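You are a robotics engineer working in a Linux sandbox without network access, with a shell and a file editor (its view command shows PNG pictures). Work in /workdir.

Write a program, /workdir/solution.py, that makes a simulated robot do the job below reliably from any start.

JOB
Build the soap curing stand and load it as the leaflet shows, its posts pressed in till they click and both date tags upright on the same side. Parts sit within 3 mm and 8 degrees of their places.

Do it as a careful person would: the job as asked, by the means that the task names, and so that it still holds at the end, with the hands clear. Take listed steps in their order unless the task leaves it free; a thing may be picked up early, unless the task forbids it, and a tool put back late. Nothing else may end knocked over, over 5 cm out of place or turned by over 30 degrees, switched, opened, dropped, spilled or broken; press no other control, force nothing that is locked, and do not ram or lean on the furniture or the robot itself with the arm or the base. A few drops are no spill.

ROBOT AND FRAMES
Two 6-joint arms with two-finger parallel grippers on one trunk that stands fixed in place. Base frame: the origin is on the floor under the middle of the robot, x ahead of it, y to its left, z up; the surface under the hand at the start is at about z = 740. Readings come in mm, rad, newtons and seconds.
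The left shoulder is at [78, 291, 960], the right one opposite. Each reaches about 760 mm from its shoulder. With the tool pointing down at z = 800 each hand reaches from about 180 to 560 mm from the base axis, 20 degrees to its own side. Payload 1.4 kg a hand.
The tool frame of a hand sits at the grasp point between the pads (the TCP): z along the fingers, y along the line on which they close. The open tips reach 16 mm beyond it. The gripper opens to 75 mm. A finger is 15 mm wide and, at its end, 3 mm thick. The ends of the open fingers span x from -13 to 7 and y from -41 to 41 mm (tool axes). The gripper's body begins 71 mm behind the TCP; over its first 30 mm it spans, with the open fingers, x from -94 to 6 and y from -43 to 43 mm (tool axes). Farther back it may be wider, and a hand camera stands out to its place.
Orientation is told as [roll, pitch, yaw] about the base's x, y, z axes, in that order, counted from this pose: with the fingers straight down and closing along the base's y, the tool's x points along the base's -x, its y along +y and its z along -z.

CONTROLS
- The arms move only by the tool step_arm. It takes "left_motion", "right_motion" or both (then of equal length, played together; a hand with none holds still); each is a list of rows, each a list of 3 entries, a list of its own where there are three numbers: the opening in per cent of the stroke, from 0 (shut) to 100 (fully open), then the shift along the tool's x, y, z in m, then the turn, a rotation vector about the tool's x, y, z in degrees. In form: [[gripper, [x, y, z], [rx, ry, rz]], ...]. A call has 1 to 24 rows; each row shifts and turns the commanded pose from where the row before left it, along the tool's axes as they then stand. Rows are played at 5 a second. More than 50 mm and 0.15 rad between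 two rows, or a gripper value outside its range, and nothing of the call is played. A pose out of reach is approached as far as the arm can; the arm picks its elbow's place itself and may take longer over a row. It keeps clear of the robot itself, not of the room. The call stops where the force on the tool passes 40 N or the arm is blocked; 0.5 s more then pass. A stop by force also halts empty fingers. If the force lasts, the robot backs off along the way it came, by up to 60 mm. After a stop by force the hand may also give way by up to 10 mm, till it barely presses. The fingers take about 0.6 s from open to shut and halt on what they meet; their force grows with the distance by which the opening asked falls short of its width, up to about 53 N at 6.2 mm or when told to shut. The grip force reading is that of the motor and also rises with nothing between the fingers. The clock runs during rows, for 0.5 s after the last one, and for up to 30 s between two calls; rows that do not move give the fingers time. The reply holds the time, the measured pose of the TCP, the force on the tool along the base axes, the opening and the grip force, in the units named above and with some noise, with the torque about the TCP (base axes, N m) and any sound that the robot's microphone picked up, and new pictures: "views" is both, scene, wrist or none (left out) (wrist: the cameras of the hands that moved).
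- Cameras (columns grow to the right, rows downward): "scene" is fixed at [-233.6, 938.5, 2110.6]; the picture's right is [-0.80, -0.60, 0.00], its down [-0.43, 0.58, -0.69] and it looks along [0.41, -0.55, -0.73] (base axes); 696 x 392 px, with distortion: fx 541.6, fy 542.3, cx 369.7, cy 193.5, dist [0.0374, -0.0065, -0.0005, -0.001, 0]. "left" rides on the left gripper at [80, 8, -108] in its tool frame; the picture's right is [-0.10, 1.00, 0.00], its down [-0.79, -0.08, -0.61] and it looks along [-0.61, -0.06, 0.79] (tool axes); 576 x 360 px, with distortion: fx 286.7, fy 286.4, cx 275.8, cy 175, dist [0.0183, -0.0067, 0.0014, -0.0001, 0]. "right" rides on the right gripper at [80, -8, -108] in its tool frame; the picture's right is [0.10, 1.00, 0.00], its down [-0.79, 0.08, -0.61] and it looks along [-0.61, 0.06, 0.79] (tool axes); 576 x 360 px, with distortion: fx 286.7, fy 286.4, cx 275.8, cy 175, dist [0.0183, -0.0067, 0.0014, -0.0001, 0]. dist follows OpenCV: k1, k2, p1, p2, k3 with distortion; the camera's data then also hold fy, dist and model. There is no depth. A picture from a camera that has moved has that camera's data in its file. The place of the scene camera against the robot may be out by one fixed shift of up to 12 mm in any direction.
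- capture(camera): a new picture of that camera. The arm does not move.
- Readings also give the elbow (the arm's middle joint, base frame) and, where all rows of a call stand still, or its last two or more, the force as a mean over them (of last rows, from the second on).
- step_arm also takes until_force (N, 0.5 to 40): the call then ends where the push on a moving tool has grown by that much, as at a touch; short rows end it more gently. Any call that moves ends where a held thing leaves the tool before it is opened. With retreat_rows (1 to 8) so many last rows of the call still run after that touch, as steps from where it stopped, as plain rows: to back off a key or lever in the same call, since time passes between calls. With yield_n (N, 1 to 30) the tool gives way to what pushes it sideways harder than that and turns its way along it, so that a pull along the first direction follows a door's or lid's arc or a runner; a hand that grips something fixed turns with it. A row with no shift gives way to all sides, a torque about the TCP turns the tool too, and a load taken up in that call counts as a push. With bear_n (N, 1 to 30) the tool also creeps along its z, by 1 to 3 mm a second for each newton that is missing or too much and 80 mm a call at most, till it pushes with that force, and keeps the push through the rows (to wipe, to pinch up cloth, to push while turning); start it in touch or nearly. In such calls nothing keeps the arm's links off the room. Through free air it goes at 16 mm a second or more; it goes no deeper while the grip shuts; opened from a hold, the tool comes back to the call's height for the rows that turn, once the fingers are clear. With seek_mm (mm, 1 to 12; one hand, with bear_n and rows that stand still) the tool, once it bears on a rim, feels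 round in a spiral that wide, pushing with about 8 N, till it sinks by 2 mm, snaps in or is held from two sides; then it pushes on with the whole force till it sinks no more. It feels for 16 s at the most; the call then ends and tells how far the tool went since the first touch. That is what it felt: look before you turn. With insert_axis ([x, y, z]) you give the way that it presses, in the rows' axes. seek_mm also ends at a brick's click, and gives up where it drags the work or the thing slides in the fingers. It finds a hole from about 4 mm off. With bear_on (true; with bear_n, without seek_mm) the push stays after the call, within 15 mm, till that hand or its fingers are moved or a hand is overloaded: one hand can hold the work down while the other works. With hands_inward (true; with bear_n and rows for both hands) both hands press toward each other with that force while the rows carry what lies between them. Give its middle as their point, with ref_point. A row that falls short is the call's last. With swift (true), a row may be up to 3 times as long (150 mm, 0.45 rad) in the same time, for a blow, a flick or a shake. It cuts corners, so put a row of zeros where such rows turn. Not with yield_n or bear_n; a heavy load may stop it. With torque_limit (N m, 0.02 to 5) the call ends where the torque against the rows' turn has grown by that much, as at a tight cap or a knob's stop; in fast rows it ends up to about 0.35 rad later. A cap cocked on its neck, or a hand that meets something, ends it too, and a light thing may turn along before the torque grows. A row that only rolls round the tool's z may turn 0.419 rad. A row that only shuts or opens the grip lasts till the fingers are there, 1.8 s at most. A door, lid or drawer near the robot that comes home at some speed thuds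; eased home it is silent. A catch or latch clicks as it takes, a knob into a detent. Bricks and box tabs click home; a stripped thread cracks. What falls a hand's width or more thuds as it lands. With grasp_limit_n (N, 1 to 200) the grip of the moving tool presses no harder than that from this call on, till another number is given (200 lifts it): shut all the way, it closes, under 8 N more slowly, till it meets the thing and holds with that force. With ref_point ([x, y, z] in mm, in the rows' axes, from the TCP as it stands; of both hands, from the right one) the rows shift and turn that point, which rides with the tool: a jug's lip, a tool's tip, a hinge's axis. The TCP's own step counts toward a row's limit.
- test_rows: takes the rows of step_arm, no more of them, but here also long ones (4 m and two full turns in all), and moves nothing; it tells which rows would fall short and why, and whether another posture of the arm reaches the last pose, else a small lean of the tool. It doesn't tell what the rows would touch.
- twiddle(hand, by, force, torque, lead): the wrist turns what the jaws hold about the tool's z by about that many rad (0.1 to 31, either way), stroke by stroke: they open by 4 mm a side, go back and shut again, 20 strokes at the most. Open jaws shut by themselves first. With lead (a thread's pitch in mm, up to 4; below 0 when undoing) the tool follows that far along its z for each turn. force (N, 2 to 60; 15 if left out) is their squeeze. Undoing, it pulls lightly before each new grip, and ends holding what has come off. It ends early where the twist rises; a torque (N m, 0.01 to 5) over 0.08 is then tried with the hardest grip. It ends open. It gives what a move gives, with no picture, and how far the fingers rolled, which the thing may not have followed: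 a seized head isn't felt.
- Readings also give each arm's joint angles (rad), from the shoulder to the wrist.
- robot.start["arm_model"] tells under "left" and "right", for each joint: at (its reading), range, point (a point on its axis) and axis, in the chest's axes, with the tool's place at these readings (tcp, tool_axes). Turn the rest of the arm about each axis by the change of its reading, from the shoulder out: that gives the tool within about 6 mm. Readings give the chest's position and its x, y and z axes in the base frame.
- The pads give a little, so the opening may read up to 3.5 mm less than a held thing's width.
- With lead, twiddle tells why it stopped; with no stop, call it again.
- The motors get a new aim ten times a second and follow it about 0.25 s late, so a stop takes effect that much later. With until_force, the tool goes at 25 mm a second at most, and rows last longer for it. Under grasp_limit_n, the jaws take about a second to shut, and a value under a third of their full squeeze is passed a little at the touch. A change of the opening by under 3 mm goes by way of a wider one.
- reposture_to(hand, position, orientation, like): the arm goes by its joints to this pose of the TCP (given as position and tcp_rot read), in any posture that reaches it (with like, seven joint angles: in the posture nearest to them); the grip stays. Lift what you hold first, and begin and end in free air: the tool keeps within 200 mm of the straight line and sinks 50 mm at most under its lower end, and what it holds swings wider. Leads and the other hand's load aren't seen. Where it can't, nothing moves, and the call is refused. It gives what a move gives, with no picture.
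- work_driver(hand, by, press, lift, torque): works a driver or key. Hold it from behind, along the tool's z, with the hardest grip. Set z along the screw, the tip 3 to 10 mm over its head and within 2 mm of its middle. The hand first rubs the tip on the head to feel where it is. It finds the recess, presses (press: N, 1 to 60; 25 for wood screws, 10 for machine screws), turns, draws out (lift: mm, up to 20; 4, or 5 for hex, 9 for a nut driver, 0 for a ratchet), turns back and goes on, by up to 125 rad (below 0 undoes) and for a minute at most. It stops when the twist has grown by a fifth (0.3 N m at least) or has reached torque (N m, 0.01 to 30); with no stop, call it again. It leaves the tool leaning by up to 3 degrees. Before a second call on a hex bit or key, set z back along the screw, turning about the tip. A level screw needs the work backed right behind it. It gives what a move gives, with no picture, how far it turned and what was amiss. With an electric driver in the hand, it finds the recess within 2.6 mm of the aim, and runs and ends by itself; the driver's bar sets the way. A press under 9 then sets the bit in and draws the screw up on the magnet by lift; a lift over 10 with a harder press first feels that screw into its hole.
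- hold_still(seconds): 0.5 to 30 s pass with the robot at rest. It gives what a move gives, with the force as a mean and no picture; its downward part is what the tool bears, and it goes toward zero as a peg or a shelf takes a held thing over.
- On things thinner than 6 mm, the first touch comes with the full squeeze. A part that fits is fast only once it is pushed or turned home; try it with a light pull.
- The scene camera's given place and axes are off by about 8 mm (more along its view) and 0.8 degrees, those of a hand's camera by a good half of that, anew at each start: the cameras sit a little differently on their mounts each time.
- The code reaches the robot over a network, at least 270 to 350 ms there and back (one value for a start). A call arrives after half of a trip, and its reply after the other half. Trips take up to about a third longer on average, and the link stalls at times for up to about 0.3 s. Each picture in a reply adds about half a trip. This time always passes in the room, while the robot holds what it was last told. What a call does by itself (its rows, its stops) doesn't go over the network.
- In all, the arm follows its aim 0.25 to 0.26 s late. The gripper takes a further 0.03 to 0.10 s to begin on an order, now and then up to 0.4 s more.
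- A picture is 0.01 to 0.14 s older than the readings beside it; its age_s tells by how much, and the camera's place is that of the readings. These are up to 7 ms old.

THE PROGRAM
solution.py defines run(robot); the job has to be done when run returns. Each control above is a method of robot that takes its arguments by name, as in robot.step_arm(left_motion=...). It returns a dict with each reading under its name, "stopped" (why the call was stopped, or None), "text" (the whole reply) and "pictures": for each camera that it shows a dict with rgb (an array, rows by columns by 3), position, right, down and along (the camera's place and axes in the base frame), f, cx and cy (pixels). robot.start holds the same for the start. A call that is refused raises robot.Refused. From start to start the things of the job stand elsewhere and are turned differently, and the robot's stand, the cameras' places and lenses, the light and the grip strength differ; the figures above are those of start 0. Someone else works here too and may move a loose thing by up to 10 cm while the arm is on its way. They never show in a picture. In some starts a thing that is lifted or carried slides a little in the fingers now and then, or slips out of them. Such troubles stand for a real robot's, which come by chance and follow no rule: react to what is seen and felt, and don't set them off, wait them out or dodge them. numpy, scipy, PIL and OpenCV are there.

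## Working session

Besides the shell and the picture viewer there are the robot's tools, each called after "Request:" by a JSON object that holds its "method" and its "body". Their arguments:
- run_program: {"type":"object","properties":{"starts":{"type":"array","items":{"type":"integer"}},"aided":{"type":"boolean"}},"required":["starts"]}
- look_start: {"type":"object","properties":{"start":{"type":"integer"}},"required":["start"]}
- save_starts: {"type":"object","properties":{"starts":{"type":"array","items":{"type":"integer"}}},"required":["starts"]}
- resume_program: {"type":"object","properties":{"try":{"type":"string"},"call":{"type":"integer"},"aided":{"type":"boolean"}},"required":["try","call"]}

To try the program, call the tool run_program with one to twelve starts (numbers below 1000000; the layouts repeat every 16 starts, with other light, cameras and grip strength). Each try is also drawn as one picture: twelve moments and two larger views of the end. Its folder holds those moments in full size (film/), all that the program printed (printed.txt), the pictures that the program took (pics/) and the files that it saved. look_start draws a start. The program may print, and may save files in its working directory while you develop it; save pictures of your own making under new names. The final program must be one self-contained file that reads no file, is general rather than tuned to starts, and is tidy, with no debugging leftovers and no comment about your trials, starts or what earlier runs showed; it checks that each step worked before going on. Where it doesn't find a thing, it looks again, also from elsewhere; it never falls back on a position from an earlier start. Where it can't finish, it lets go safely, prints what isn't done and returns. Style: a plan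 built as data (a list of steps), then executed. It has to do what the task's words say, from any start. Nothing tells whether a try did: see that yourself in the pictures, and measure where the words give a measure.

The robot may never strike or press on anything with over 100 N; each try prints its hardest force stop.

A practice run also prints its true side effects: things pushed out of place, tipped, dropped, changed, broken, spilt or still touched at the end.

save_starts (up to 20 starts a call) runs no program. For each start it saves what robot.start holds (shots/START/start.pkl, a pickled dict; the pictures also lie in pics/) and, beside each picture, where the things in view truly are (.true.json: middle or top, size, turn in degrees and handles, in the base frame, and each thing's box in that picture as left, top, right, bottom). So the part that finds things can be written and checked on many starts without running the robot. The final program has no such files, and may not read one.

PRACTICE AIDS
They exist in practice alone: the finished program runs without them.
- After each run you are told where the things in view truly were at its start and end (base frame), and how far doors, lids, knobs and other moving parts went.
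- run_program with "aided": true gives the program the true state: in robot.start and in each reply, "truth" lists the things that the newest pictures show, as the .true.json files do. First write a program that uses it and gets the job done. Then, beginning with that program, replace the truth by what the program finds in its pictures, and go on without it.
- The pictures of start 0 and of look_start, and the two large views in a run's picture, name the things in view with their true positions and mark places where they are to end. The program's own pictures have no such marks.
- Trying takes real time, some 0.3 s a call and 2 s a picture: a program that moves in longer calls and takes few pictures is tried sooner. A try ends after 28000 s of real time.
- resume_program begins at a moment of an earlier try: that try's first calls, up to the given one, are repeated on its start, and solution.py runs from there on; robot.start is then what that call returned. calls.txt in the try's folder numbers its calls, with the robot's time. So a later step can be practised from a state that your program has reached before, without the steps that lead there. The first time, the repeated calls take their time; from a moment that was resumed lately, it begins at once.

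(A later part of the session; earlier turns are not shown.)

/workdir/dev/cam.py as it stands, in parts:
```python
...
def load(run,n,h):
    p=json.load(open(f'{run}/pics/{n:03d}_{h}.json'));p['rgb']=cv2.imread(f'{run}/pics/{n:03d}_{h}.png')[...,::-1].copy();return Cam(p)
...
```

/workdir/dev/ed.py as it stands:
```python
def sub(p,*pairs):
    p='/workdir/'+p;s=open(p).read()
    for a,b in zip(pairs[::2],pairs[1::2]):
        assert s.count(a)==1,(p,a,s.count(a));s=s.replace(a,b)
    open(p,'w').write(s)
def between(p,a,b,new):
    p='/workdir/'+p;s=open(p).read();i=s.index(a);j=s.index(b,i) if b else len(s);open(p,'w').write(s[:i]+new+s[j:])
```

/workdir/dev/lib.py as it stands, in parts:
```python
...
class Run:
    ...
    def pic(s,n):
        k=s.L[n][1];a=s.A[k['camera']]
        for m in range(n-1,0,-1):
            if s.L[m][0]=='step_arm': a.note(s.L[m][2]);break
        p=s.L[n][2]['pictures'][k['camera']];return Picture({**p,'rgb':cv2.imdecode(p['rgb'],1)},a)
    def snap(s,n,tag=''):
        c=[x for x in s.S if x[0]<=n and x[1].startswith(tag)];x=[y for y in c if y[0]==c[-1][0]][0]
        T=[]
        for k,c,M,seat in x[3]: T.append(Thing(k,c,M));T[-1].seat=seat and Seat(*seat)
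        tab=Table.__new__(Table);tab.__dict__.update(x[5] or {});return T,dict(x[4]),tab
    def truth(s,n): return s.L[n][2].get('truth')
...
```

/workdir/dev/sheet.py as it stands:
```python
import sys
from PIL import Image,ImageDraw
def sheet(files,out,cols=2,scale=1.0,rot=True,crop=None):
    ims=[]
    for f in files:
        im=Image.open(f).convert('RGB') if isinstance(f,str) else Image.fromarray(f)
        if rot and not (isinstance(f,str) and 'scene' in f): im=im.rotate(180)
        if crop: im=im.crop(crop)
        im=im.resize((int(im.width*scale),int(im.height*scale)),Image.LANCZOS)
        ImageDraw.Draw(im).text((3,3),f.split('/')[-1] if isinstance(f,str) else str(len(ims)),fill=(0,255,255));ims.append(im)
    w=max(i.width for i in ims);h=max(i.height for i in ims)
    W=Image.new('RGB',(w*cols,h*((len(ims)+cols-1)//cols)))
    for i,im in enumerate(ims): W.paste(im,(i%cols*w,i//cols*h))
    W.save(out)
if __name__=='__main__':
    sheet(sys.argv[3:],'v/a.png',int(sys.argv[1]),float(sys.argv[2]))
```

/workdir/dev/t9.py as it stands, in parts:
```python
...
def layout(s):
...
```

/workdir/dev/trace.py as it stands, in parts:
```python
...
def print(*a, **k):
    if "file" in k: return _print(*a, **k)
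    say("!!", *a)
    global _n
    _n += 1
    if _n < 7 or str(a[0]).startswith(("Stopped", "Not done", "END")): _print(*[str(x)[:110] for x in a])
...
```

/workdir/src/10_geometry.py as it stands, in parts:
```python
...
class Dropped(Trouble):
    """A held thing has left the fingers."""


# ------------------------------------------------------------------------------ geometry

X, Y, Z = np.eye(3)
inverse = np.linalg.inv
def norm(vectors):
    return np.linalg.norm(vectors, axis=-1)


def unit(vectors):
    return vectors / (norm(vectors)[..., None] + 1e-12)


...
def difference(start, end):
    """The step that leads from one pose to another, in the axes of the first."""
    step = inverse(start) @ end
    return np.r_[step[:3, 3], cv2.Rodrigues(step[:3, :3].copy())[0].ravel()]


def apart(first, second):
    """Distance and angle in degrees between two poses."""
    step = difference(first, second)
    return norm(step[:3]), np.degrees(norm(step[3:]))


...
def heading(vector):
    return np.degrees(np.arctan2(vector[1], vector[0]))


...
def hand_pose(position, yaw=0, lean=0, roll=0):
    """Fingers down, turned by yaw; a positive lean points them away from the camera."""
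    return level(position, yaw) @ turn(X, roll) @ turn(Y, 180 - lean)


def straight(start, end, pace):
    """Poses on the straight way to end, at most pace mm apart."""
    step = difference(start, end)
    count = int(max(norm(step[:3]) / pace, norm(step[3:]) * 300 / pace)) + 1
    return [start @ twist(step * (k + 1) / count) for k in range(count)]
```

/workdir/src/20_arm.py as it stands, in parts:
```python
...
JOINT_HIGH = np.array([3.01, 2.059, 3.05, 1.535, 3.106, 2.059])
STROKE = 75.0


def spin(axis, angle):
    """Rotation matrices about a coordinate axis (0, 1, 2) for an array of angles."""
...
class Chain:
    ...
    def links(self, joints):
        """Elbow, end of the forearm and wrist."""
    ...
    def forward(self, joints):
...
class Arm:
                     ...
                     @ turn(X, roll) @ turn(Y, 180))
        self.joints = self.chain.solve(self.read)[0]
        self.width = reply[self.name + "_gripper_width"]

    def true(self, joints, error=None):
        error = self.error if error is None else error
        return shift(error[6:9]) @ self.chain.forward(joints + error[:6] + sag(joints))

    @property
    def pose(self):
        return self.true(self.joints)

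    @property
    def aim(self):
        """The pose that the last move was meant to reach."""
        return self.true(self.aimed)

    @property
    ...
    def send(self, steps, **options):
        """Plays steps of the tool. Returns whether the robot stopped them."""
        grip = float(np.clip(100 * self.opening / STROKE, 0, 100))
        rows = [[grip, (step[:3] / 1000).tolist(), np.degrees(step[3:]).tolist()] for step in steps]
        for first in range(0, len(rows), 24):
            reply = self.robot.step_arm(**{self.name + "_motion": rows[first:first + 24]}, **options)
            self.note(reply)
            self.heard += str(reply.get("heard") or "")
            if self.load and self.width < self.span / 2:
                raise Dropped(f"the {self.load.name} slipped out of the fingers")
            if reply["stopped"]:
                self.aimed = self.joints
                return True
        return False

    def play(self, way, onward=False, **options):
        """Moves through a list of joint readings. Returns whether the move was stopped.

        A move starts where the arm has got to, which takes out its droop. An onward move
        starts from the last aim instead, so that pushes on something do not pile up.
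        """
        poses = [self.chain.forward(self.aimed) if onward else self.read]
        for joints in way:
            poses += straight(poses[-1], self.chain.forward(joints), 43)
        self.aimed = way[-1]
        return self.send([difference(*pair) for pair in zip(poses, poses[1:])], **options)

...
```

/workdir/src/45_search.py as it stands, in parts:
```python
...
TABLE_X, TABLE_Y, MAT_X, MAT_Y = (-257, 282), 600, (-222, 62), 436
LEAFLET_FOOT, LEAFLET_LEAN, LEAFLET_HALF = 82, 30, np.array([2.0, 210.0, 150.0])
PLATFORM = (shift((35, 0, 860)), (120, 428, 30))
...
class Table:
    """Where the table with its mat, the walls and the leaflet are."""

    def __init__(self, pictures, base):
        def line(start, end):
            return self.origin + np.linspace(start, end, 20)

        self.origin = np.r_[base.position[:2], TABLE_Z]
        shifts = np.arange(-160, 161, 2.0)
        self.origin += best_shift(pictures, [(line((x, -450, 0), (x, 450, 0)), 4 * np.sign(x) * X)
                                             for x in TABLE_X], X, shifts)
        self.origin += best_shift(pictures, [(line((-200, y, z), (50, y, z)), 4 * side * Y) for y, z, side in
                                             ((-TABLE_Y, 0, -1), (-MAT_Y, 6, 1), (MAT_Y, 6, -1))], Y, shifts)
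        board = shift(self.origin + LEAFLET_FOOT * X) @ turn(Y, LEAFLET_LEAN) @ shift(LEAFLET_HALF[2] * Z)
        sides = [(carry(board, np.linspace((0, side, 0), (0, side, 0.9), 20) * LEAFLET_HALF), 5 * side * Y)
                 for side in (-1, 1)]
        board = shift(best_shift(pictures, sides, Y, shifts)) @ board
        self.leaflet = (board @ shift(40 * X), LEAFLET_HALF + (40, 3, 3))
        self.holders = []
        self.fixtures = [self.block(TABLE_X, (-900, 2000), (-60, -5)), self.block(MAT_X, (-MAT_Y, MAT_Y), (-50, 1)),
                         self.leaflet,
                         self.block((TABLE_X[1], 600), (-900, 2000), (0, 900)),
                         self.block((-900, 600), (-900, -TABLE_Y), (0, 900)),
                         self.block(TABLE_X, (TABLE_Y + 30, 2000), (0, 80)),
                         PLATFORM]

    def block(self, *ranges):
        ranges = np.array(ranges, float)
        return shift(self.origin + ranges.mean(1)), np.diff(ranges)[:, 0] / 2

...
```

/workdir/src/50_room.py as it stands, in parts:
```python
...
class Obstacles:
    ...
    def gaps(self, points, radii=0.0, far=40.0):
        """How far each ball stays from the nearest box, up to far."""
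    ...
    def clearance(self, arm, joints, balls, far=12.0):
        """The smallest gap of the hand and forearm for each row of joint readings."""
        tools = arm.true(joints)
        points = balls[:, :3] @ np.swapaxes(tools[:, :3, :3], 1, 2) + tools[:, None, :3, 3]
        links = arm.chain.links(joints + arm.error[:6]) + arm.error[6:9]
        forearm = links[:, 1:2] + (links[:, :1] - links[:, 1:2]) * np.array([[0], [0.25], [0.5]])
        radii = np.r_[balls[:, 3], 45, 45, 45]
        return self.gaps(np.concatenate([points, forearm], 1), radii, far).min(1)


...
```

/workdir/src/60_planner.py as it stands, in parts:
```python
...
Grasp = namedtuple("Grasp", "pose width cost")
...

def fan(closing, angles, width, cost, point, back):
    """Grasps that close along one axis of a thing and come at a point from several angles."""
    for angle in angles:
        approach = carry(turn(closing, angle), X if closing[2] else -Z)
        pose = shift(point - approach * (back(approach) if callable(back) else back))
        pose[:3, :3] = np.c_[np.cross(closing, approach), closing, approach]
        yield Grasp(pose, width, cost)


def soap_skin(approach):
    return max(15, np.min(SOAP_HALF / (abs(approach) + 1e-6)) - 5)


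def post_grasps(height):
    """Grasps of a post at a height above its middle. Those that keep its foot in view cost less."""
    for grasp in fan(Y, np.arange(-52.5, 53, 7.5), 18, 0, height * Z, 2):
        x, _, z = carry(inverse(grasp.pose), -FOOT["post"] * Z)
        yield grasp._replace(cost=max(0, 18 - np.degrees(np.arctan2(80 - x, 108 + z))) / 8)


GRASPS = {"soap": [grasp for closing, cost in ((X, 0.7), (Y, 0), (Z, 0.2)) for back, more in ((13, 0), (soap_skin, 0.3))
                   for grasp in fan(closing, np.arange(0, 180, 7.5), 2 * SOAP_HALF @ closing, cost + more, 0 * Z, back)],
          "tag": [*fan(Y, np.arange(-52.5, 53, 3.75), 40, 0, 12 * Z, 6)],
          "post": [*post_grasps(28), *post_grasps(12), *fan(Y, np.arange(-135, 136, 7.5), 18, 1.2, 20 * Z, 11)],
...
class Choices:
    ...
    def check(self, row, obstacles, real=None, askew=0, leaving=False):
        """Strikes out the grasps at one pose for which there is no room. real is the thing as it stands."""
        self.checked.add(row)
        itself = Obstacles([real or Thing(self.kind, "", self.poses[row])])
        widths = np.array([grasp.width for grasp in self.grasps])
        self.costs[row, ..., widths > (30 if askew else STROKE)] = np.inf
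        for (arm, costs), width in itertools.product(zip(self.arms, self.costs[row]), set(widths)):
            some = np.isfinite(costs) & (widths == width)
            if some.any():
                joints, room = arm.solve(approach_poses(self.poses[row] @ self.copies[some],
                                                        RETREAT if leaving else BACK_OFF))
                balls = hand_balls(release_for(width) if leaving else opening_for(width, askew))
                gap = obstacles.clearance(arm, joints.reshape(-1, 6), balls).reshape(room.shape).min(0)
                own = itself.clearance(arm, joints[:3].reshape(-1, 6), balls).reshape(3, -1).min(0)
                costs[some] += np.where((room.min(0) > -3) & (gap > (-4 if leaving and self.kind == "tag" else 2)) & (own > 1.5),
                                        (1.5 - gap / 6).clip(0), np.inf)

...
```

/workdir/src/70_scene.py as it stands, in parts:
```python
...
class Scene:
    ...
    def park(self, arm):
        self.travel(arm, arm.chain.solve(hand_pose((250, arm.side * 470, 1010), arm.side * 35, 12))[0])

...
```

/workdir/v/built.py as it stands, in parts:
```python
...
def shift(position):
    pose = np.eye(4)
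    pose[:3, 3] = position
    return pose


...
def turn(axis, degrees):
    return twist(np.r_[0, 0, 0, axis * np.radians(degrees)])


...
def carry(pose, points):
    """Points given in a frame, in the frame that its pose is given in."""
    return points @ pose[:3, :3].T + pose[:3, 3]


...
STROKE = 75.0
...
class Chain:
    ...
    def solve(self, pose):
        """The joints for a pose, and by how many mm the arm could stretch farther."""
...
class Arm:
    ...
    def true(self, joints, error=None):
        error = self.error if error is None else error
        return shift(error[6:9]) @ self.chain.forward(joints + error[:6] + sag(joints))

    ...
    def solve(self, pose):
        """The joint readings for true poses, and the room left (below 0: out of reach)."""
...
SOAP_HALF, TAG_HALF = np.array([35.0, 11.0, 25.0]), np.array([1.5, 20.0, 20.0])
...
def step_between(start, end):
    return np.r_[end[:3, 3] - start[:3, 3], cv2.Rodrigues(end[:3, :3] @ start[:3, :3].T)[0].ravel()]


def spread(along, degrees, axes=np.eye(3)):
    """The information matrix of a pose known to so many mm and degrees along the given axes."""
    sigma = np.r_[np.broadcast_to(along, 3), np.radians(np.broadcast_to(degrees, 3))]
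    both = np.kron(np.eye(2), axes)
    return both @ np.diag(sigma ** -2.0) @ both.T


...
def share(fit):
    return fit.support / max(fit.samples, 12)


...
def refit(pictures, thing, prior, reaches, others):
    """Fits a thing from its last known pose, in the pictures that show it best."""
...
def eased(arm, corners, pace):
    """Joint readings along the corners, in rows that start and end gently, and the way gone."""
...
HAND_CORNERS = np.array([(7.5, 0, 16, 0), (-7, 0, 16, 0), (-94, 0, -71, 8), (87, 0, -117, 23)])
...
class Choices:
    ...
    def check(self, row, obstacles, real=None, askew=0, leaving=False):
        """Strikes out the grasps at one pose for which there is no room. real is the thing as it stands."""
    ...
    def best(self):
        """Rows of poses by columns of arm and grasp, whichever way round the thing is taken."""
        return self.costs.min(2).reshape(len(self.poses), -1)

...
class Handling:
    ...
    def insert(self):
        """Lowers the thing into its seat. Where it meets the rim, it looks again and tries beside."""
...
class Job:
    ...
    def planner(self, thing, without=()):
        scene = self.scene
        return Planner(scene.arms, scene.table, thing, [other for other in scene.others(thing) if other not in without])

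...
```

```bash
cd /workdir; d=$(ls -d runs/*_start5 | tail -1); grep -v picture $d/log.txt | cut -c1-200; grep "pace" $d/log.txt | cut -c1-250; tail -22 $d/calls.txt
```

```text
   #1 t579/3/0 r n7  [ 386.8 -131.8  842.8] F [ 0.  -0.1 -0.9] w 25.8 0.1  
   #8 t584/18/0 r n7  [ 531.7 -134.7  912.9] F [7.  3.8 0.7] w 25.8 0.1  
   #9 t586/21/0 r n0 secon=1 [ 534.3 -133.8  916.3] F [6.7 2.3 1.8] w 25.8 0.0  
   #10 t589/24/0 r n8  [ 391.8 -132.9  847.9] F [-0.5 -1.3 -1.2] w 25.8 0.1  
   #14 t593/33/0 r n8  [ 534.2 -132.4  914. ] F [7.7 3.1 1.4] w 25.8 0.1  
   #15 t595/36/0 r n0 secon=1 [ 536.6 -131.6  918. ] F [5.5 2.2 0.6] w 25.8 0.0  
   #16 t599/40/0 r n13  [ 389.3 -137.2  845.7] F [-0.5  0.5 -1.7] w 25.8 0.0  
   #20 t604/49/1 r n13  [ 533.8 -131.9  920.5] F [7.2 3.1 1.3] w 25.8 0.1  
   #21 t606/50/1 r n0 secon=1 [ 536.1 -130.7  922.8] F [6.2 2.5 1.5] w 25.8 0.1  
pace 40 taken 0.04 share 0.90 joints off [-0.2 -0.2  4.4 -0.2  0.2 -0.1] read [ 0.6  0.5  0.4 -0.9  0.5  0.6]
pace 40 taken 0.045 share 0.93 joints off [-0.2 -0.1  1.1 -0.3  0.1 -0. ] read [ 0.6  0.4  0.4 -0.9  0.5  0.6]
pace 40 taken 0.037 share 0.94 joints off [-0.1 -0.1  0.4 -0.2  0.1  0. ] read [ 0.5  0.5  0.1 -0.9  0.5  0.6]
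pace 40 taken 0.022 share 0.95 joints off [-0.1 -0.1  0.4 -0.2  0.1  0.1] read [ 0.5  0.4  0.1 -0.8  0.5  0.6]
pace 40 taken 0.02 share 0.95 joints off [-0.1 -0.1  0.4 -0.2  0.1  0.1] read [ 0.6  0.5  0.1 -0.8  0.5  0.6]
pace 40 taken 0.039 share 0.95 joints off [-0.1 -0.1  0.4 -0.2  0.1  0. ] read [ 0.6  0.5  0.  -0.8  0.5  0.6]
pace 24 taken 0.038 share 0.93 joints off [-0.2 -0.2  3.1 -0.1  0.2 -0.1] read [-0.1  0.2 -0.5 -0.6 -0.3 -0.8]
pace 24 taken 0.023 share 0.95 joints off [-0.1 -0.1  0.3 -0.2  0.1 -0. ] read [-0.1  0.2 -0.9 -0.5 -0.3 -0.8]
pace 24 taken 0.028 share 0.95 joints off [-0.2 -0.1  0.3 -0.2  0.1 -0. ] read [-0.1  0.2 -0.9 -0.5 -0.3 -0.8]
pace 14 taken 0.034 share 0.95 joints off [-0.2 -0.1  0.3 -0.2  0.1 -0. ] read [-0.6 -0.3  0.4 -1.  -0.8 -1. ]
pace 14 taken 0.019 share 0.95 joints off [-0.2 -0.   0.3 -0.2  0.1 -0. ] read [-0.6 -0.3  0.4 -1.  -0.8 -1. ]
pace 14 taken 0.034 share 0.95 joints off [-0.1 -0.   0.3 -0.1  0.1  0. ] read [-0.6 -0.3  0.4 -1.  -0.8 -1. ]
!! END calls 21 cpu 2 troubles 0 seated 11
pace 40 taken 0.04 share 0.90 joints off [-0.2 -0.2  4.4 -0.2  0.2 -0.1] read [ 0.6  0.5  0.4 -0.9  0.5  0.6]
pace 40 taken 0.045 share 0.93 joints off [-0.2 -0.1  1.1 -0.3  0.1 -0. ] read [ 0.6  0.4  0.4 -0.9  0.5  0.6]
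pace 40 taken 0.037 share 0.94 joints off [-0.1 -0.1  0.4 -0.2  0.1  0. ] read [ 0.5  0.5  0.1 -0.9  0.5  0.6]
pace 40 taken 0.022 share 0.95 joints off [-0.1 -0.1  0.4 -0.2  0.1  0.1] read [ 0.5  0.4  0.1 -0.8  0.5  0.6]
pace 40 taken 0.02 share 0.95 joints off [-0.1 -0.1  0.4 -0.2  0.1  0.1] read [ 0.6  0.5  0.1 -0.8  0.5  0.6]
pace 40 taken 0.039 share 0.95 joints off [-0.1 -0.1  0.4 -0.2  0.1  0. ] read [ 0.6  0.5  0.  -0.8  0.5  0.6]
pace 24 taken 0.038 share 0.93 joints off [-0.2 -0.2  3.1 -0.1  0.2 -0.1] read [-0.1  0.2 -0.5 -0.6 -0.3 -0.8]
pace 24 taken 0.023 share 0.95 joints off [-0.1 -0.1  0.3 -0.2  0.1 -0. ] read [-0.1  0.2 -0.9 -0.5 -0.3 -0.8]
pace 24 taken 0.028 share 0.95 joints off [-0.2 -0.1  0.3 -0.2  0.1 -0. ] read [-0.1  0.2 -0.9 -0.5 -0.3 -0.8]
pace 14 taken 0.034 share 0.95 joints off [-0.2 -0.1  0.3 -0.2  0.1 -0. ] read [-0.6 -0.3  0.4 -1.  -0.8 -1. ]
pace 14 taken 0.019 share 0.95 joints off [-0.2 -0.   0.3 -0.2  0.1 -0. ] read [-0.6 -0.3  0.4 -1.  -0.8 -1. ]
pace 14 taken 0.034 share 0.95 joints off [-0.1 -0.   0.3 -0.1  0.1  0. ] read [-0.6 -0.3  0.4 -1.  -0.8 -1. ]
327 576.2 s capture
328 578.6 s step_arm
329 579.0 s capture
330 579.6 s capture
331 580.2 s capture
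332 580.7 s capture
333 581.4 s capture
334 582.0 s capture
335 584.5 s step_arm
336 586.4 s hold_still
337 589.0 s step_arm
338 589.3 s capture
339 589.9 s capture
340 590.4 s capture
341 593.2 s step_arm
342 595.1 s hold_still
343 598.6 s step_arm
344 598.9 s capture
345 599.5 s capture
346 600.0 s capture
347 603.7 s step_arm
348 605.6 s hold_still
```

```bash
cd /workdir/dev; cat > t23.py <<'E'
from lib import *
R=Run('009_start5');arm=R.A['right']
far=np.array([0.36,0.96,0.64,1.28,1.7,0.29]);near=np.array([0.5, 0.39, 1.89, 0.61, 1.75, 0.42])
def give(q): return arm.chain.solve(arm.true(q))[0]-q
for q in np.linspace(far,near,7): print(q,np.degrees(give(q)))
for pace in (40,24,14):
    way=eased(arm,[far,near],pace)[0];print(pace,len(way))
    for rate in (0.08,0.1,0.12):
        b=give(far);out=[]
        for k in range(500):
            t=k*0.01;q=np.array([np.interp(t-0.255,np.arange(len(way))*0.2,c) for c in way.T]);g=give(q)
            b=b+np.clip(g-b,-rate*0.01,rate*0.01)
            if k%20==0 and t>(len(way)-1)*0.2+0.5 and len(out)<9: out.append(np.degrees(b-g)[2])
        print('  rate',rate,np.array(out))
E
timeout 200 python t23.py
```

```text
[0.36 0.96 0.64 1.28 1.7  0.29] [  0.72 -10.45  18.33 -13.78   0.16   3.06]
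[0.38 0.86 0.85 1.17 1.71 0.31] [  0.81  -8.34  14.01 -11.55   0.19   3.14]
[0.41 0.77 1.06 1.06 1.72 0.33] [  0.92  -6.99  11.2  -10.07   0.22   3.24]
[0.43 0.68 1.27 0.95 1.73 0.35] [ 1.04 -6.1   9.27 -9.04  0.27  3.36]
[0.45 0.58 1.47 0.83 1.73 0.38] [ 1.19 -5.5   7.89 -8.27  0.32  3.51]
[0.48 0.49 1.68 0.72 1.74 0.4 ] [ 1.38 -5.11  6.85 -7.65  0.38  3.69]
[0.5  0.39 1.89 0.61 1.75 0.42] [ 1.61 -4.86  6.04 -7.12  0.46  3.91]
40 8
  rate 0.08 [4.26 3.34 2.43 1.51 0.59 0.   0.   0.   0.  ]
  rate 0.1 [2.26 1.11 0.   0.   0.   0.   0.   0.   0.  ]
  rate 0.12 [0.25 0.   0.   0.   0.   0.   0.   0.   0.  ]
24 10
  rate 0.08 [2.43 1.51 0.59 0.   0.   0.   0.   0.   0.  ]
  rate 0.1 [0. 0. 0. 0. 0. 0. 0. 0. 0.]
  rate 0.12 [0. 0. 0. 0. 0. 0. 0. 0. 0.]
14 14
  rate 0.08 [0. 0. 0. 0. 0. 0. 0. 0. 0.]
  rate 0.1 [0. 0. 0. 0. 0. 0. 0. 0. 0.]
  rate 0.12 [0. 0. 0. 0. 0. 0. 0. 0. 0.]
```

```bash
cd /workdir; grep -n -B12 -A3 "slipped" runs/009_start11/log.txt runs/009_start3/log.txt | cut -c20-230; grep -h "  load" runs/009_*/log.txt | awk '{gsub(/\[|\]/," ");if ($2*$2+$3*$3+$4*$4>16 || $5*$5+$6*$6>16) print}' | head -30
```

```text
g.txt-864-   #538 picture right
g.txt-865-   #539 t1098/2158/102 r n24  [ 262.1 -469.2 1007.9] F [ 0.8 -1.7  0.9] w 38.8 22.0  
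g.txt-866-   #540 t1099/2161/102 r n1  [ 257.  -470.6 1007.6] F [ 1.7 -2.2  1.2] w 38.8 22.5  
g.txt-867-   #541 t1104/2171/102 l n22  [349.8 184.9 977. ] F [-2.9  1.9 -1.6] w 0.1 43.9  
g.txt-868-   #542 picture left
g.txt-869-  FOUND [] lost ['deck']
g.txt-870-   #543 t1111/2187/103 l n22  [ 250.1  471.5 1010.3] F [ 0.2 -0.7 -1. ] w 0.1 43.9  
g.txt-871-   #544 t1114/2192/103 r n11  [ 508.2 -393.7  958.5] F [-2.7  1.  -0.1] w 38.8 22.5  
g.txt-872-   #545 picture right
g.txt-873-   #546 t1118/2199/103 r n12  [ 482.4 -486.8  958.2] F [-0.4 -0.2  0.4] w 38.8 22.5  
g.txt-874-   #547 picture right
g.txt-875-   #548 t1121/2204/103 r n18  [ 492.6 -426.2  943.8] F [ 1.5 -1.1  0.3] w 11.5 0.1 stopped in row 8 (right hand): the held thing left the tool; the commanded pose is now the measured one thud
g.txt:876:!! Trying again: the orange tag slipped out of the fingers
g.txt-877-   #549 t1126/2210/104 r n21  [401.9  22.5 945.4] F [-1.  -2.1 -1.3] w 0.0 43.5  
g.txt:878:!! Trying again: the orange tag slipped out of the fingers
g.txt-879-   #550 t1127/2212/104 r n1  [402.7  22.3 944.3] F [-3.8 -3.9 -0.7] w 0.0 43.8  
g.txt:880:!! Trying again: the orange tag slipped out of the fingers
g.txt-881-   #551 t1128/2213/104 r n1  [403.4  21.5 942.7] F [3.  5.  1.3] w 0.0 43.7  
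g.txt:882:!! Trying again: the orange tag slipped out of the fingers
g.txt-883-   #552 t1129/2214/104 r n1  [402.9  22.3 943.9] F [-0.4 -1.2 -1.2] w 0.0 44.2  
g.txt:884:!! Trying again: the orange tag slipped out of the fingers
g.txt-885-   #553 t1130/2216/104 r n1  [403.4  22.4 946.6] F [-4.8 -4.5 -1.4] w 0.0 43.7  
g.txt:886:!! Trying again: the orange tag slipped out of the fingers
g.txt-887-   #554 t1132/2217/104 r n1  [402.5  21.7 944.4] F [-0.8 -0.6 -0.6] w 0.0 44.0  
g.txt:888:!! Trying again: the orange tag slipped out of the fingers
g.txt-889-   #555 t1133/2218/104 r n1  [403.4  22.7 943.3] F [1.7 2.1 0.9] w 0.0 43.8  
g.txt:890:!! Trying again: the orange tag slipped out of the fingers
g.txt-891-   #556 t1134/2220/104 r n1  [403.2  23.  944.5] F [2.6 4.7 1.3] w 0.0 44.4  
g.txt:892:!! Trying again: the orange tag slipped out of the fingers
g.txt-893-   #557 t1135/2222/104 r n1  [402.8  22.4 943.2] F [2.4 2.8 1.1] w 0.0 43.5  
g.txt:894:!! Trying again: the orange tag slipped out of the fingers
g.txt-895-   #558 t1136/2224/104 r n1  [402.8  22.2 943.8] F [-1.3 -1.  -1.8] w 0.0 44.0  
g.txt:896:!! Trying again: the orange tag slipped out of the fingers
g.txt-897-   #559 t1137/2226/104 r n1  [403.   22.5 945.5] F [-1.7 -1.8 -1.5] w 0.0 43.8  
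g.txt:898:!! Trying again: the orange tag slipped out of the fingers
g.txt-899-!! Stopped: too many tries have failed
g.txt-900-!! Not done: set the deck on the posts, its slot above that of the base; put the orange tag into the deck
g.txt-901-MOVE orange tag [409.3  15.1 924.5] right w39 lean 19>11 askew 0 cost 0.5 STAGE [331.8   9.2 766. ]
g.txt-902-   #560 t1140/2229/104 r n7  [329.3  12.6 811. ] F [ 2.   1.7 -1.3] w 0.0 43.7  
g.txt-903-  MISLAY orange tag [332.5   6.3 791.1]
g.txt:904:!! Trying again: the orange tag slipped out of the fingers
g.txt-905-   #561 t1144/2236/104 r n19  [ 253.3 -469.7 1006.4] F [-0.8  0.6 -1.2] w 0.0 43.6  
g.txt-906-!! END calls 561 cpu 104 troubles 36 seated 17

.txt-190-  tray [-0.6  0.5  0.6 -0.1  0.2  0.1] 
.txt-191-  confirm charcoal soap [ 1.9 -0.4  0.  -0.1  0.1 -0.1] share 0.78 n45
.txt-192-MOVE charcoal soap [411.7 381.4 769.1] left w22 lean 35>29 askew 0 cost 1.2 SEAT [552.6   0.9 789. ]
.txt-193-   #125 t242/402/23 r n16  [ 250.8 -469.6 1012.3] F [-0.9  1.5 -1.9] w 30.3 0.1  
.txt-194-   #126 t245/406/23 l n14  [393.5 401.8 835. ] F [-1.2 -1.5 -0.6] w 44.0 0.0  
.txt-195-   #127 picture left
.txt-196-  confirm charcoal soap [ 1.  -1.7 -0.7 -0.3  0.4  0.4] share 0.86 n66
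.txt-197-   #128 t249/412/23 l n13 until=18 [404.8 385.3 777.6] F [0.5 0.9 0.3] w 44.0 0.1  
.txt-198-   #129 t251/416/23 l n1 grasp=25 [404.2 385.  776.6] F [0.2 0.8 0.1] w 21.9 21.1  
.txt-199-   #130 t253/419/23 l n4  [403.9 384.5 802.8] F [-0.2  0.8 -2.6] w 21.9 21.2  
.txt-200-   #131 t257/429/23 l n20  [553.1  29.6 881.5] F [ 2.5 -1.3  0.2] w 2.5 0.1 stopped in row 18 (left hand): the held thing left the tool; the commanded pose is now the measured one 
.txt-201-  MISLAY charcoal soap [557.   32.3 866.5]
.txt:202:!! Trying again: the charcoal soap slipped out of the fingers
.txt-203-   #132 t260/433/23 l n8  [492.5  90.5 943.7] F [-1.3  0.1 -1.3] w 0.0 40.2  
.txt-204-   #133 picture left
.txt-205-   #134 t263/437/23 l n9  [425.9  26.1 914.5] F [ 2.5 -3.   0.7] w 0.0 41.0  
  load  -3.6  0.2  3.7 -1.   0.8  0.   share 0.71 n84 rel  -5.9  0.7 34.2 -0.8  0.8  0.1 
  load   -0.7   0.  -14.7  -0.7  -0.2  -0.1  share 0.61 n78 rel  -2.7 -2.2 13.5 -0.8 -0.  -0.4 
  load   0.7  0.1 -4.7 -0.7  0.6  0.   share 0.80 n78 rel  -0.7  1.5 21.7 -0.1  0.7 -0.2 
  load  -4.2  0.5  2.2  0.2 -0.  -0.1  share 0.75 n78 rel  -9.2  0.7 32.4  0.5  0.2 -0.2 
  load   1.7  0.2 -0.3 -0.3 11.  -0.   share 0.53 n62 rel  -1.4  0.8 24.6 -0.3 11.5  0.4 
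  load   0.6 -0.  -0.6 -0.7 -9.2  0.   share 0.69 n62 rel   1.5  0.1 22.6 -0.6 -8.8 -0.3 
  load   3.4 -0.1  2.4  0.2  0.1  0.2  share 0.48 n78 rel   3.  -0.1 29.7  0.6  0.1  0.6 
  load  -2.3 -0.  -5.3  0.1  8.8  0.1  share 0.79 n60 rel  -0.3 -0.5 -5.5  0.3  8.6  0.5 
  load   2.3  0.4  5.2  0.5 -8.5  0.7  share 0.80 n78 rel   1.1 -0.7 20.1  0.7  0.3  1.1 
  load  -2.6  0.3 -5.   0.1  8.5 -0.1  share 0.88 n43 rel  -1.5 -0.6 -5.3  0.4  8.2 -0.3 
  load   2.5 -0.2  5.  -0.1 -8.2  0.2  share 0.80 n78 rel   2.6  0.6 19.8  0.3  0.1  0.  
  load  -2.7  0.2 -4.9  0.1  8.2 -0.3  share 0.89 n43 rel  -1.5 -0.6 -5.1 -0.   8.1 -0.  
  load   1.8 -0.1  5.2  0.1 -8.2  0.2  share 0.83 n78 rel   0.2 -0.3 25.6  0.1 -7.3 -0.  
  load  -2.5  0.2 -4.9  0.1  8.3 -0.3  share 0.89 n42 rel  -1.   1.3 -5.5  0.2  8.3  0.  
  load   3.  -0.2  4.8  0.  -8.4  0.4  share 0.82 n78 rel   3.9 -0.8 17.2 -0.2 -0.   0.3 
  load  -0.1  0.1 -7.3 -0.2 -0.7  0.   share 0.48 n78 rel  -0.7 -0.2 23.   0.  -0.6  0.3 
  load  -0.1  0.1  5.2  0.2 10.2  0.1  share 0.61 n64 rel   0.2 -0.3  6.9  0.1  9.9 -0.2 
  load    2.7   0.1  -5.3  -0.5 -10.3  -0.6  share 0.57 n66 rel   0.7 -0.8 15.2 -0.4 -9.3 -0.8 
  load   -0.2  -8.   14.6 -36.    0.9   0.1  share 0.33 n33 rel  -0.1 -2.8  0.7 -0.3  0.  -0.2 
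  load   4.5  0.1 -2.6 -0.4  1.3  0.8  share 0.85 n78 rel   6.8  1.2 28.2 -0.4  1.4  0.8 
  load  -14.5  -0.5  -9.   -0.5   2.1   0.3  share 0.84 n255 rel  -20.3  -1.4  18.5  -0.7   3.1   0.2 
  load  -5.7  0.1  1.4 -0.5 -1.7 -0.   share 0.66 n77 rel  -8.8 -0.8 28.3  0.2 -1.5 -0.2 
  load   5.1  2.9  1.4 -0.1 -0.4 -0.3  share 0.65 n78 rel   5.9  1.8 32.1 -0.5 -0.3 -0.1 
  load  -3.4  0.1 -2.6  0.1 36.6 -0.1  share 0.50 n62 rel  -5.7  0.5 25.   0.5 36.8  0.4 
  load    1.6   0.2   4.6  -0.6 -35.8   0.4  share 0.78 n62 rel    0.3  -0.6  23.9  -0.7 -35.3  -0.3 
```

```bash
cd /workdir; cat > /tmp/e1.py <<'E'
import sys;sys.path.insert(0,'/workdir/dev')
from ed import *
sub('src/10_geometry.py','''    """A held thing has left the fingers."""
''','''    """A held thing has left the fingers."""

    def __init__(self, thing):
        super().__init__(f"the {thing.name} slipped out of the fingers")
        self.thing = thing
''','''def straight(start, end, pace):
    """Poses on the straight way to end, at most pace mm apart."""
    step = difference(start, end)
    count = int(max(norm(step[:3]) / pace, norm(step[3:]) * 300 / pace)) + 1''','''def straight(start, end, pace, least=0):
    """Poses on the straight way to end, at most pace mm apart."""
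    step = difference(start, end)
    count = int(max(norm(step[:3]) / pace, norm(step[3:]) * 300 / pace, least)) + 1''')
sub('src/20_arm.py','''STROKE = 75.0
''','''STROKE = 75.0
# The joints give with the posture, but only slowly: by about so many rad in a row.
GIVE_PACE = 0.012
''','''    @property
    def pose(self):''','''    def true_joints(self, joints):
        return self.chain.solve(self.true(joints))[0]

    @property
    def pose(self):''','''            if self.load and self.width < self.span / 2:
                raise Dropped(f"the {self.load.name} slipped out of the fingers")
''','''            if self.load and self.width < self.span / 2:
                thing, self.load, self.aimed = self.load, None, self.joints
                thing.pose = self.pose @ self.hold
                raise Dropped(thing)
''','''        for joints in way:
            poses += straight(poses[-1], self.chain.forward(joints), 43)
''','''        corners = np.vstack([self.aimed if onward else self.joints, way])
        for joints, give in zip(way, np.diff(self.true_joints(corners) - corners, axis=0)):
            poses += straight(poses[-1], self.chain.forward(joints), 43, abs(give).max() / GIVE_PACE)
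''')
sub('src/45_search.py','''                         self.block((-900, 600), (-900, -TABLE_Y), (0, 900)),
''','''                         self.block((-900, 600), (-900, -TABLE_Y), (0, 900)),
                         self.block((-900, 600), (-900, -SILL_Y), SILL_Z),
''','''LEAFLET_FOOT, LEAFLET_LEAN''','''SILL_Y, SILL_Z = 540, (215, 275)
LEAFLET_FOOT, LEAFLET_LEAN''','the walls and the leaflet are','the walls, the window sill and the leaflet are')
between('src/50_room.py','        links = arm.chain.links(joints + arm','        return self.gaps(np.concatenate','''        elbow, end, wrist = np.split(arm.chain.links(arm.true_joints(joints)), 3, axis=1)
        forearm = end + (elbow - end) * np.array([[0], [0.25], [0.5], [0.75], [1]])
        motor = wrist + 58 * unit(np.cross(wrist - end, np.cross(Z, wrist - arm.chain.shoulder)))
        radii = np.r_[balls[:, 3], [45] * 5, 38]
''')
sub('src/50_room.py','np.concatenate([points, forearm], 1)','np.concatenate([points, forearm, motor], 1)','of the hand and forearm','of the hand, wrist and forearm')
sub('src/70_scene.py','hand_pose((250, arm.side * 470, 1010), arm.side * 35, 12)','hand_pose((250, arm.side * 440, 1020), arm.side * 25, 12)')
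E
python /tmp/e1.py; cd dev; cat > t24.py <<'E'
from t9 import *
def biased(J,pitch):
    for a in J.scene.arms:
        a.error=np.zeros(15);a.error[3]=np.radians(pitch);a.error[6]=4.6*pitch
        ahead=hand_pose(a.chain.shoulder+(340,0,-60));a.error[6:9]-=a.true(a.chain.solve(ahead)[0])[:3,3]-ahead[:3,3]
if __name__=='__main__':
  for s in map(int,sys.argv[1:]):
    out=[]
    for pitch in (-5,0,5):
        J=layout(s);sc=J.scene;biased(J,pitch)
        for t in sc.things:
            if t.kind=='soap':
                P=J.planner(t,[o for o in sc.things if o.kind=='soap']);
                if not np.isfinite(P.source.best()[0].min()):
                    for k in range(1,len(P.askew)): P.source.check(k,P.obstacles,t,P.askew[k])
                    ok=[int(P.askew[k]) for k in range(len(P.askew)) if np.isfinite(P.source.best()[k].min())]
                    sh=min((a.chain.shoulder for a in sc.arms),key=lambda q:norm(q-t.position))
                    out.append('\n   p%d %s %s rel %s up %s r%.0f long axis off radial %.0f askew %s'%(pitch,t.name,t.position,(t.position-sc.table.origin)[:2],abs(t.pose[2,:3]).round(1),norm((t.position-sh)[:2]),(heading(t.pose[:3,0])-heading(t.position-sh)+90)%180-90,ok))
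    print(s,''.join(out),flush=True)
E
(timeout 500 python t24.py 0 1 2 3 4 5 6 7 > /tmp/o1 &  timeout 500 python t24.py 8 9 10 11 12 13 14 15 > /tmp/o2; wait); cat /tmp/o1 /tmp/o2
```

```text
0 
   p-5 charcoal soap [ 725. -335.  765.] rel [ 189. -263.] up [0. 0. 1.] r666 long axis off radial 52 askew [-20, -30]
   p0 charcoal soap [ 725. -335.  765.] rel [ 189. -263.] up [0. 0. 1.] r666 long axis off radial 52 askew [-10, -20, -30]
1 
2 
   p-5 clay soap [ 628. -638.  751.] rel [  92. -416.] up [0. 1. 0.] r661 long axis off radial -79 askew []
3 
4 
   p-5 charcoal soap [718. 162. 765.] rel [132. 284.] up [0. 0. 1.] r672 long axis off radial -64 askew [40]
5 
6 
7 
8 
9 
   p-5 clay soap [ 687. -484.  751.] rel [ 101. -412.] up [0. 1. 0.] r653 long axis off radial -62 askew []
10 
11 
12 
   p-5 honey soap [ 624. -639.  751.] rel [  38. -467.] up [0. 1. 0.] r658 long axis off radial 41 askew []
   p0 honey soap [ 624. -639.  751.] rel [  38. -467.] up [0. 1. 0.] r658 long axis off radial 41 askew []
   p5 honey soap [ 624. -639.  751.] rel [  38. -467.] up [0. 1. 0.] r658 long axis off radial 41 askew []
13 
   p-5 honey soap [ 671. -340.  765.] rel [ 185. -268.] up [0. 0. 1.] r612 long axis off radial 84 askew [-30, -40]
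   p0 honey soap [ 671. -340.  765.] rel [ 185. -268.] up [0. 0. 1.] r612 long axis off radial 84 askew [-30, -40]
   p5 honey soap [ 671. -340.  765.] rel [ 185. -268.] up [0. 0. 1.] r612 long axis off radial 84 askew [-20, -30, -40]
14 
   p-5 honey soap [ 665. -306.  765.] rel [ 179. -284.] up [0. 0. 1.] r605 long axis off radial -20 askew [20, 30, 40]
   p0 honey soap [ 665. -306.  765.] rel [ 179. -284.] up [0. 0. 1.] r605 long axis off radial -20 askew [20, 30, 40]
   p5 honey soap [ 665. -306.  765.] rel [ 179. -284.] up [0. 0. 1.] r605 long axis off radial -20 askew [20, 30, 40]
15 
   p-5 charcoal soap [ 702. -618.  765.] rel [ 166. -396.] up [0. 0. 1.] r716 long axis off radial -57 askew []
   p0 charcoal soap [ 702. -618.  765.] rel [ 166. -396.] up [0. 0. 1.] r716 long axis off radial -57 askew []
   p5 charcoal soap [ 702. -618.  765.] rel [ 166. -396.] up [0. 0. 1.] r716 long axis off radial -57 askew [40]
```

```bash
cd /workdir/dev; cat > t25.py <<'E'
from t24 import *
J=layout(12);sc=J.scene
for pitch in (-5,0,5):
    biased(J,pitch);a=sc.arms[0]
    for z in (745,755,762,775,790):
        out=[]
        for yaw in (0,20,40,60,90):
            best=(0,0,0)
            for lean in range(0,80,3):
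              for roll in ((0,) if yaw<60 else range(0,70,3)):
                R=hand_pose((0,0,0),yaw,lean,roll*1.0)
                for sg in (1,-1):
                    R=hand_pose((0,0,0),yaw,lean,roll*sg)
                    r=np.arange(560,800,2.);T=np.array([shift((60+x,-300,z))@R@shift(-16*Z) for x in r])
                    c=carry(T[0],HAND_CORNERS[2:,:3])[:,2]-HAND_CORNERS[2:,3]
                    if c.min()<742: continue
                    ok=r[a.solve(T)[1]>0]
                    if len(ok) and ok.max()>best[0]: best=(int(ok.max()),lean,roll*sg)
            out.append(best)
        print(pitch,z,out)
E
timeout 500 python t25.py; grep -n "SURVEY" ../runs/009_start1/log.txt | cut -c1-900
```

```text
-5 745 [(670, 48, 0), (660, 48, 0), (630, 48, 0), (738, 36, -69), (738, 12, -69)]
-5 755 [(680, 51, 0), (670, 51, 0), (638, 51, 0), (742, 42, -69), (740, 9, -69)]
-5 762 [(690, 54, 0), (680, 54, 0), (646, 54, 0), (744, 42, -69), (742, 12, -69)]
-5 775 [(708, 60, 0), (696, 60, 0), (662, 60, 0), (746, 39, -69), (744, 9, -69)]
-5 790 [(716, 63, 0), (704, 63, 0), (668, 63, 0), (750, 42, -69), (746, 9, -69)]
0 745 [(690, 48, 0), (680, 48, 0), (652, 48, 0), (758, 33, -69), (760, 12, -69)]
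0 755 [(702, 51, 0), (690, 51, 0), (660, 51, 0), (764, 42, -69), (762, 12, -69)]
0 762 [(710, 54, 0), (700, 54, 0), (668, 54, 0), (764, 36, -69), (764, 12, -69)]
0 775 [(730, 60, 0), (718, 60, 0), (682, 60, 0), (768, 39, -69), (766, 12, -69)]
0 790 [(738, 63, 0), (726, 63, 0), (690, 63, 0), (770, 39, -69), (768, 9, -69)]
5 745 [(712, 48, 0), (702, 48, 0), (672, 48, 0), (780, 33, -69), (782, 12, -69)]
5 755 [(722, 51, 0), (712, 51, 0), (680, 51, 0), (786, 42, -69), (784, 12, -69)]
5 762 [(732, 54, 0), (722, 54, 0), (688, 54, 0), (786, 36, -69), (784, 9, -69)]
5 775 [(750, 60, 0), (738, 60, 0), (704, 60, 0), (790, 42, -69), (788, 12, -69)]
5 790 [(758, 63, 0), (746, 63, 0), (710, 63, 0), (792, 39, -69), (790, 12, -69)]
42:SURVEY [('base', [585.0, -23.0, 746.0]), ('deck', [444.0, -23.0, 746.0]), ('post', [398.0, 207.0, 802.0]), ('post', [398.0, 259.0, 802.0]), ('post', [399.0, 311.0, 802.0]), ('post', [399.0, 364.0, 802.0]), ('honey soap', [612.0, -255.0, 770.0]), ('honey soap', [542.0, -395.0, 771.0]), ('honey soap', [431.0, -433.0, 771.0]), ('rose soap', [455.0, 217.0, 770.0]), ('rose soap', [614.0, 304.0, 771.0]), ('rose soap', [466.0, 470.0, 766.0]), ('clay soap', [617.0, -436.0, 772.0]), ('clay soap', [537.0, 275.0, 770.0]), ('clay soap', [568.0, 389.0, 772.0]), ('charcoal soap', [351.0, 232.0, 765.0]), ('charcoal soap', [738.0, -335.0, 762.0]), ('charcoal soap', [561.0, -523.0, 765.0]), ('blue tag', [395.0, -374.0, 767.0]), ('orange tag', [395.0, -283.0, 766.0])] lost []
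```

```bash
cd /workdir; cat > /tmp/e2.py <<'E'
import sys;sys.path.insert(0,'/workdir/dev')
from ed import *
between('src/60_planner.py','def fan(','def post_grasps','''def fan(closing, angles, width, cost, point, back):
    """Grasps that close along one axis of a thing and come at a point from several angles."""
    for angle in angles:
        approach = carry(turn(closing, angle), X if closing[2] else -Z)
        pose = shift(point - approach * back)
        pose[:3, :3] = np.c_[np.cross(closing, approach), closing, approach]
        yield Grasp(pose, width, cost)


def soap_grasps(closing, cost):
    """Grasps over the middle of a soap, just inside its skin and, for a far reach, at a corner."""
    for pose, width, _ in fan(closing, np.arange(0, 180, 7.5), 2 * SOAP_HALF @ closing, cost, 0 * Z, 0):
        approach = pose[:3, 2]
        skin = max(15, np.min(SOAP_HALF / (abs(approach) + 1e-6)) - 5)
        corner = np.sign(approach.round(1)) * (SOAP_HALF - 9)
        for back, more in ((13 * approach, 0), (skin * approach, 0.3), (corner + 16 * approach, 1.5)):
            yield Grasp(shift(-back) @ pose, width, cost + more)


''')
between('src/60_planner.py','GRASPS = {"soap"','          "tag": [*fan','''GRASPS = {"soap": [*soap_grasps(X, 0.7), *soap_grasps(Y, 0), *soap_grasps(Z, 0.2)],
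''')
sub('src/60_planner.py','widths > (30 if askew else STROKE)]','widths + bool(askew) * (10 + 0.7 * abs(askew)) > STROKE]')
E
python /tmp/e2.py; cd dev; (timeout 500 python t24.py 0 1 2 3 4 5 6 7 > /tmp/o1 &  timeout 500 python t24.py 8 9 10 11 12 13 14 15 > /tmp/o2; wait); cat /tmp/o1 /tmp/o2
cat > t26.py <<'E'
from lib import *
R=Run(sys.argv[1]);ns=list(map(int,sys.argv[2:]));P=[R.pic(n) for n in ns];T=R.snap(ns[0])[0];D=np.array([1,1,1,57.3,57.3,57.3])
tr=[t for n in ns for t in R.truth(n)]
for t in T:
    near=[p for p in P if norm(p.pose[:3,3]-t.position)<430]
    f=refit(near,t,spread(3,2),(5,4,3,2),T);c=[x for x in tr if t.kind in x['name'] and norm(x['centre']-t.position)<25]
    if f.samples>20: print(t.name,t.position,bool(t.seat),'share %.2f n%d'%(share(f),f.samples),step_between(t.pose,f.pose)*D,c and (c[0]['centre'],c[0]['tilt']))
E
timeout 100 python t26.py 009_start5 331 333 335;  grep -n "picture\|FOUND" ../runs/009_start11/log.txt | awk -F'#' '$2+0>430 && $2+0<460 || /FOUND/' | head -20
```

```text
0 
   p-5 charcoal soap [ 725. -335.  765.] rel [ 189. -263.] up [0. 0. 1.] r666 long axis off radial 52 askew [-10, -20, -30, -40]
   p0 charcoal soap [ 725. -335.  765.] rel [ 189. -263.] up [0. 0. 1.] r666 long axis off radial 52 askew [-10, -20, -30, -40]
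1 
2 
3 
4 
5 
6 
7 
8 
9 
10 
11 
12 
   p-5 honey soap [ 624. -639.  751.] rel [  38. -467.] up [0. 1. 0.] r658 long axis off radial 41 askew [-10, -20]
   p0 honey soap [ 624. -639.  751.] rel [  38. -467.] up [0. 1. 0.] r658 long axis off radial 41 askew [-10, -20]
   p5 honey soap [ 624. -639.  751.] rel [  38. -467.] up [0. 1. 0.] r658 long axis off radial 41 askew [-10, -20]
13 
   p-5 honey soap [ 671. -340.  765.] rel [ 185. -268.] up [0. 0. 1.] r612 long axis off radial 84 askew [-30, -40]
   p0 honey soap [ 671. -340.  765.] rel [ 185. -268.] up [0. 0. 1.] r612 long axis off radial 84 askew [-30, -40]
   p5 honey soap [ 671. -340.  765.] rel [ 185. -268.] up [0. 0. 1.] r612 long axis off radial 84 askew [-20, -30, -40]
14 
   p-5 honey soap [ 665. -306.  765.] rel [ 179. -284.] up [0. 0. 1.] r605 long axis off radial -20 askew [10, 20, 30, 40]
   p0 honey soap [ 665. -306.  765.] rel [ 179. -284.] up [0. 0. 1.] r605 long axis off radial -20 askew [10, 20, 30, 40]
   p5 honey soap [ 665. -306.  765.] rel [ 179. -284.] up [0. 0. 1.] r605 long axis off radial -20 askew [10, 20, 30, 40]
15 
   p-5 charcoal soap [ 702. -618.  765.] rel [ 166. -396.] up [0. 0. 1.] r716 long axis off radial -57 askew []
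   p0 charcoal soap [ 702. -618.  765.] rel [ 166. -396.] up [0. 0. 1.] r716 long axis off radial -57 askew []
   p5 charcoal soap [ 702. -618.  765.] rel [ 166. -396.] up [0. 0. 1.] r716 long axis off radial -57 askew [40]
base [ 535.22 -122.43  746.  ] False share 0.48 n355 [ 0.95  0.41  0.6   0.29 -0.28  0.03] ([536.0, -122.0, 761.0], 0)
deck [ 394.97 -122.88  746.  ] False share 0.86 n935 [ 0.19 -0.03  0.53  0.01 -0.09 -0.01] []
post [ 501.61 -284.61  805.  ] True share 0.73 n148 [ 0.18 -0.5   1.32  0.12  0.    0.01] []
post [500.82  39.58 805.  ] True share 0.81 n92 [0.97 0.02 2.17 0.24 0.49 0.01] []
post [568.82  39.75 805.  ] True share 0.82 n129 [ 0.97  0.09  2.22 -0.03  0.74  0.  ] []
clay soap [ 535.31 -158.48  789.  ] True share 0.09 n92 [-0.2   0.49  0.    0.13  0.01 -0.11] ([537.0, -168.0, 787.0], 57)
clay soap [535.02 -43.83 789.  ] True share 0.86 n92 [ 0.67  0.55  2.38  0.47 -0.25 -0.11] ([536.0, -43.0, 789.0], 0)
clay soap [ 535.51 -243.53  789.  ] True share 0.81 n63 [-0.01 -0.88  0.43 -0.17  0.09  0.4 ] ([536.0, -244.0, 789.0], 0)
charcoal soap [534.92  -1.33 789.  ] True share 0.80 n90 [0.2  0.37 1.35 0.12 0.03 0.67] ([536.0, -1.0, 789.0], 0)
charcoal soap [ 535.41 -201.03  789.  ] True share 0.19 n91 [-2.   -3.11 -0.52  1.33  0.22 -0.24] ([536.0, -210.0, 789.0], 40)
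charcoal soap [535.13 -86.38 789.  ] True share 0.78 n105 [-0.05  0.14  1.18  0.4  -0.14 -1.22] ([535.0, -86.0, 789.0], 0)
blue tag [ 499.12 -122.52  784.  ] True share 0.91 n99 [ 0.96 -0.03  1.24  0.23  0.65  0.32] ([501.0, -122.0, 784.0], 0)
45:  FOUND [('honey soap', [370.0, -334.0, 771.0], [-0.0, -0.0, 1.0], False), ('honey soap', [616.0, -464.0, 764.0], [-0.0, -0.02, 1.0], False), ('honey soap', [455.0, -363.0, 771.0], [-0.01, -0.01, 1.0], False), ('rose soap', [512.0, 348.0, 772.0], [-0.02, 0.0, 1.0], False), ('rose soap', [312.0, 487.0, 766.0], [-0.01, -0.0, 1.0], False), ('rose soap', [524.0, 427.0, 770.0], [-0.09, -0.13, 0.99], False), ('clay soap', [484.0, 206.0, 771.0], [-0.01, -0.01, 1.0], False), ('clay soap', [353.0, -445.0, 772.0], [-0.01, 0.0, 1.0], False), ('clay soap', [370.0, 333.0, 772.0], [-0.01, 0.0, 1.0], False), ('charcoal soap', [533.0, -266.0, 768.0], [-0.02, 0.0, 1.0], False), ('charcoal soap', [276.0, -476.0, 769.0], [0.1, 0.06, 0.99], False), ('charcoal soap', [420.0, 425.0, 765.0], [-0.01, -0.01, 1.0], False), ('blue tag', [297.0, -373.0, 768.0], [0.02, 0.0, 1.0], False), ('orange tag', [296.0, -283.0, 767.0], [0.01, 0.0, 1.0], False)] lost []
739:   #432 picture right
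744:   #434 picture right
746:   #436 picture right
748:   #438 picture right
749:  FOUND [] lost ['deck']
751:   #440 picture right
753:   #442 picture right
755:   #444 picture right
756:  FOUND [] lost ['deck']
758:   #446 picture right
760:   #448 picture right
762:   #450 picture right
763:  FOUND [] lost ['deck']
766:   #453 picture right
768:   #455 picture right
770:   #457 picture right
771:  FOUND [] lost ['deck']
773:   #459 picture right
779:  FOUND [] lost ['deck']
```

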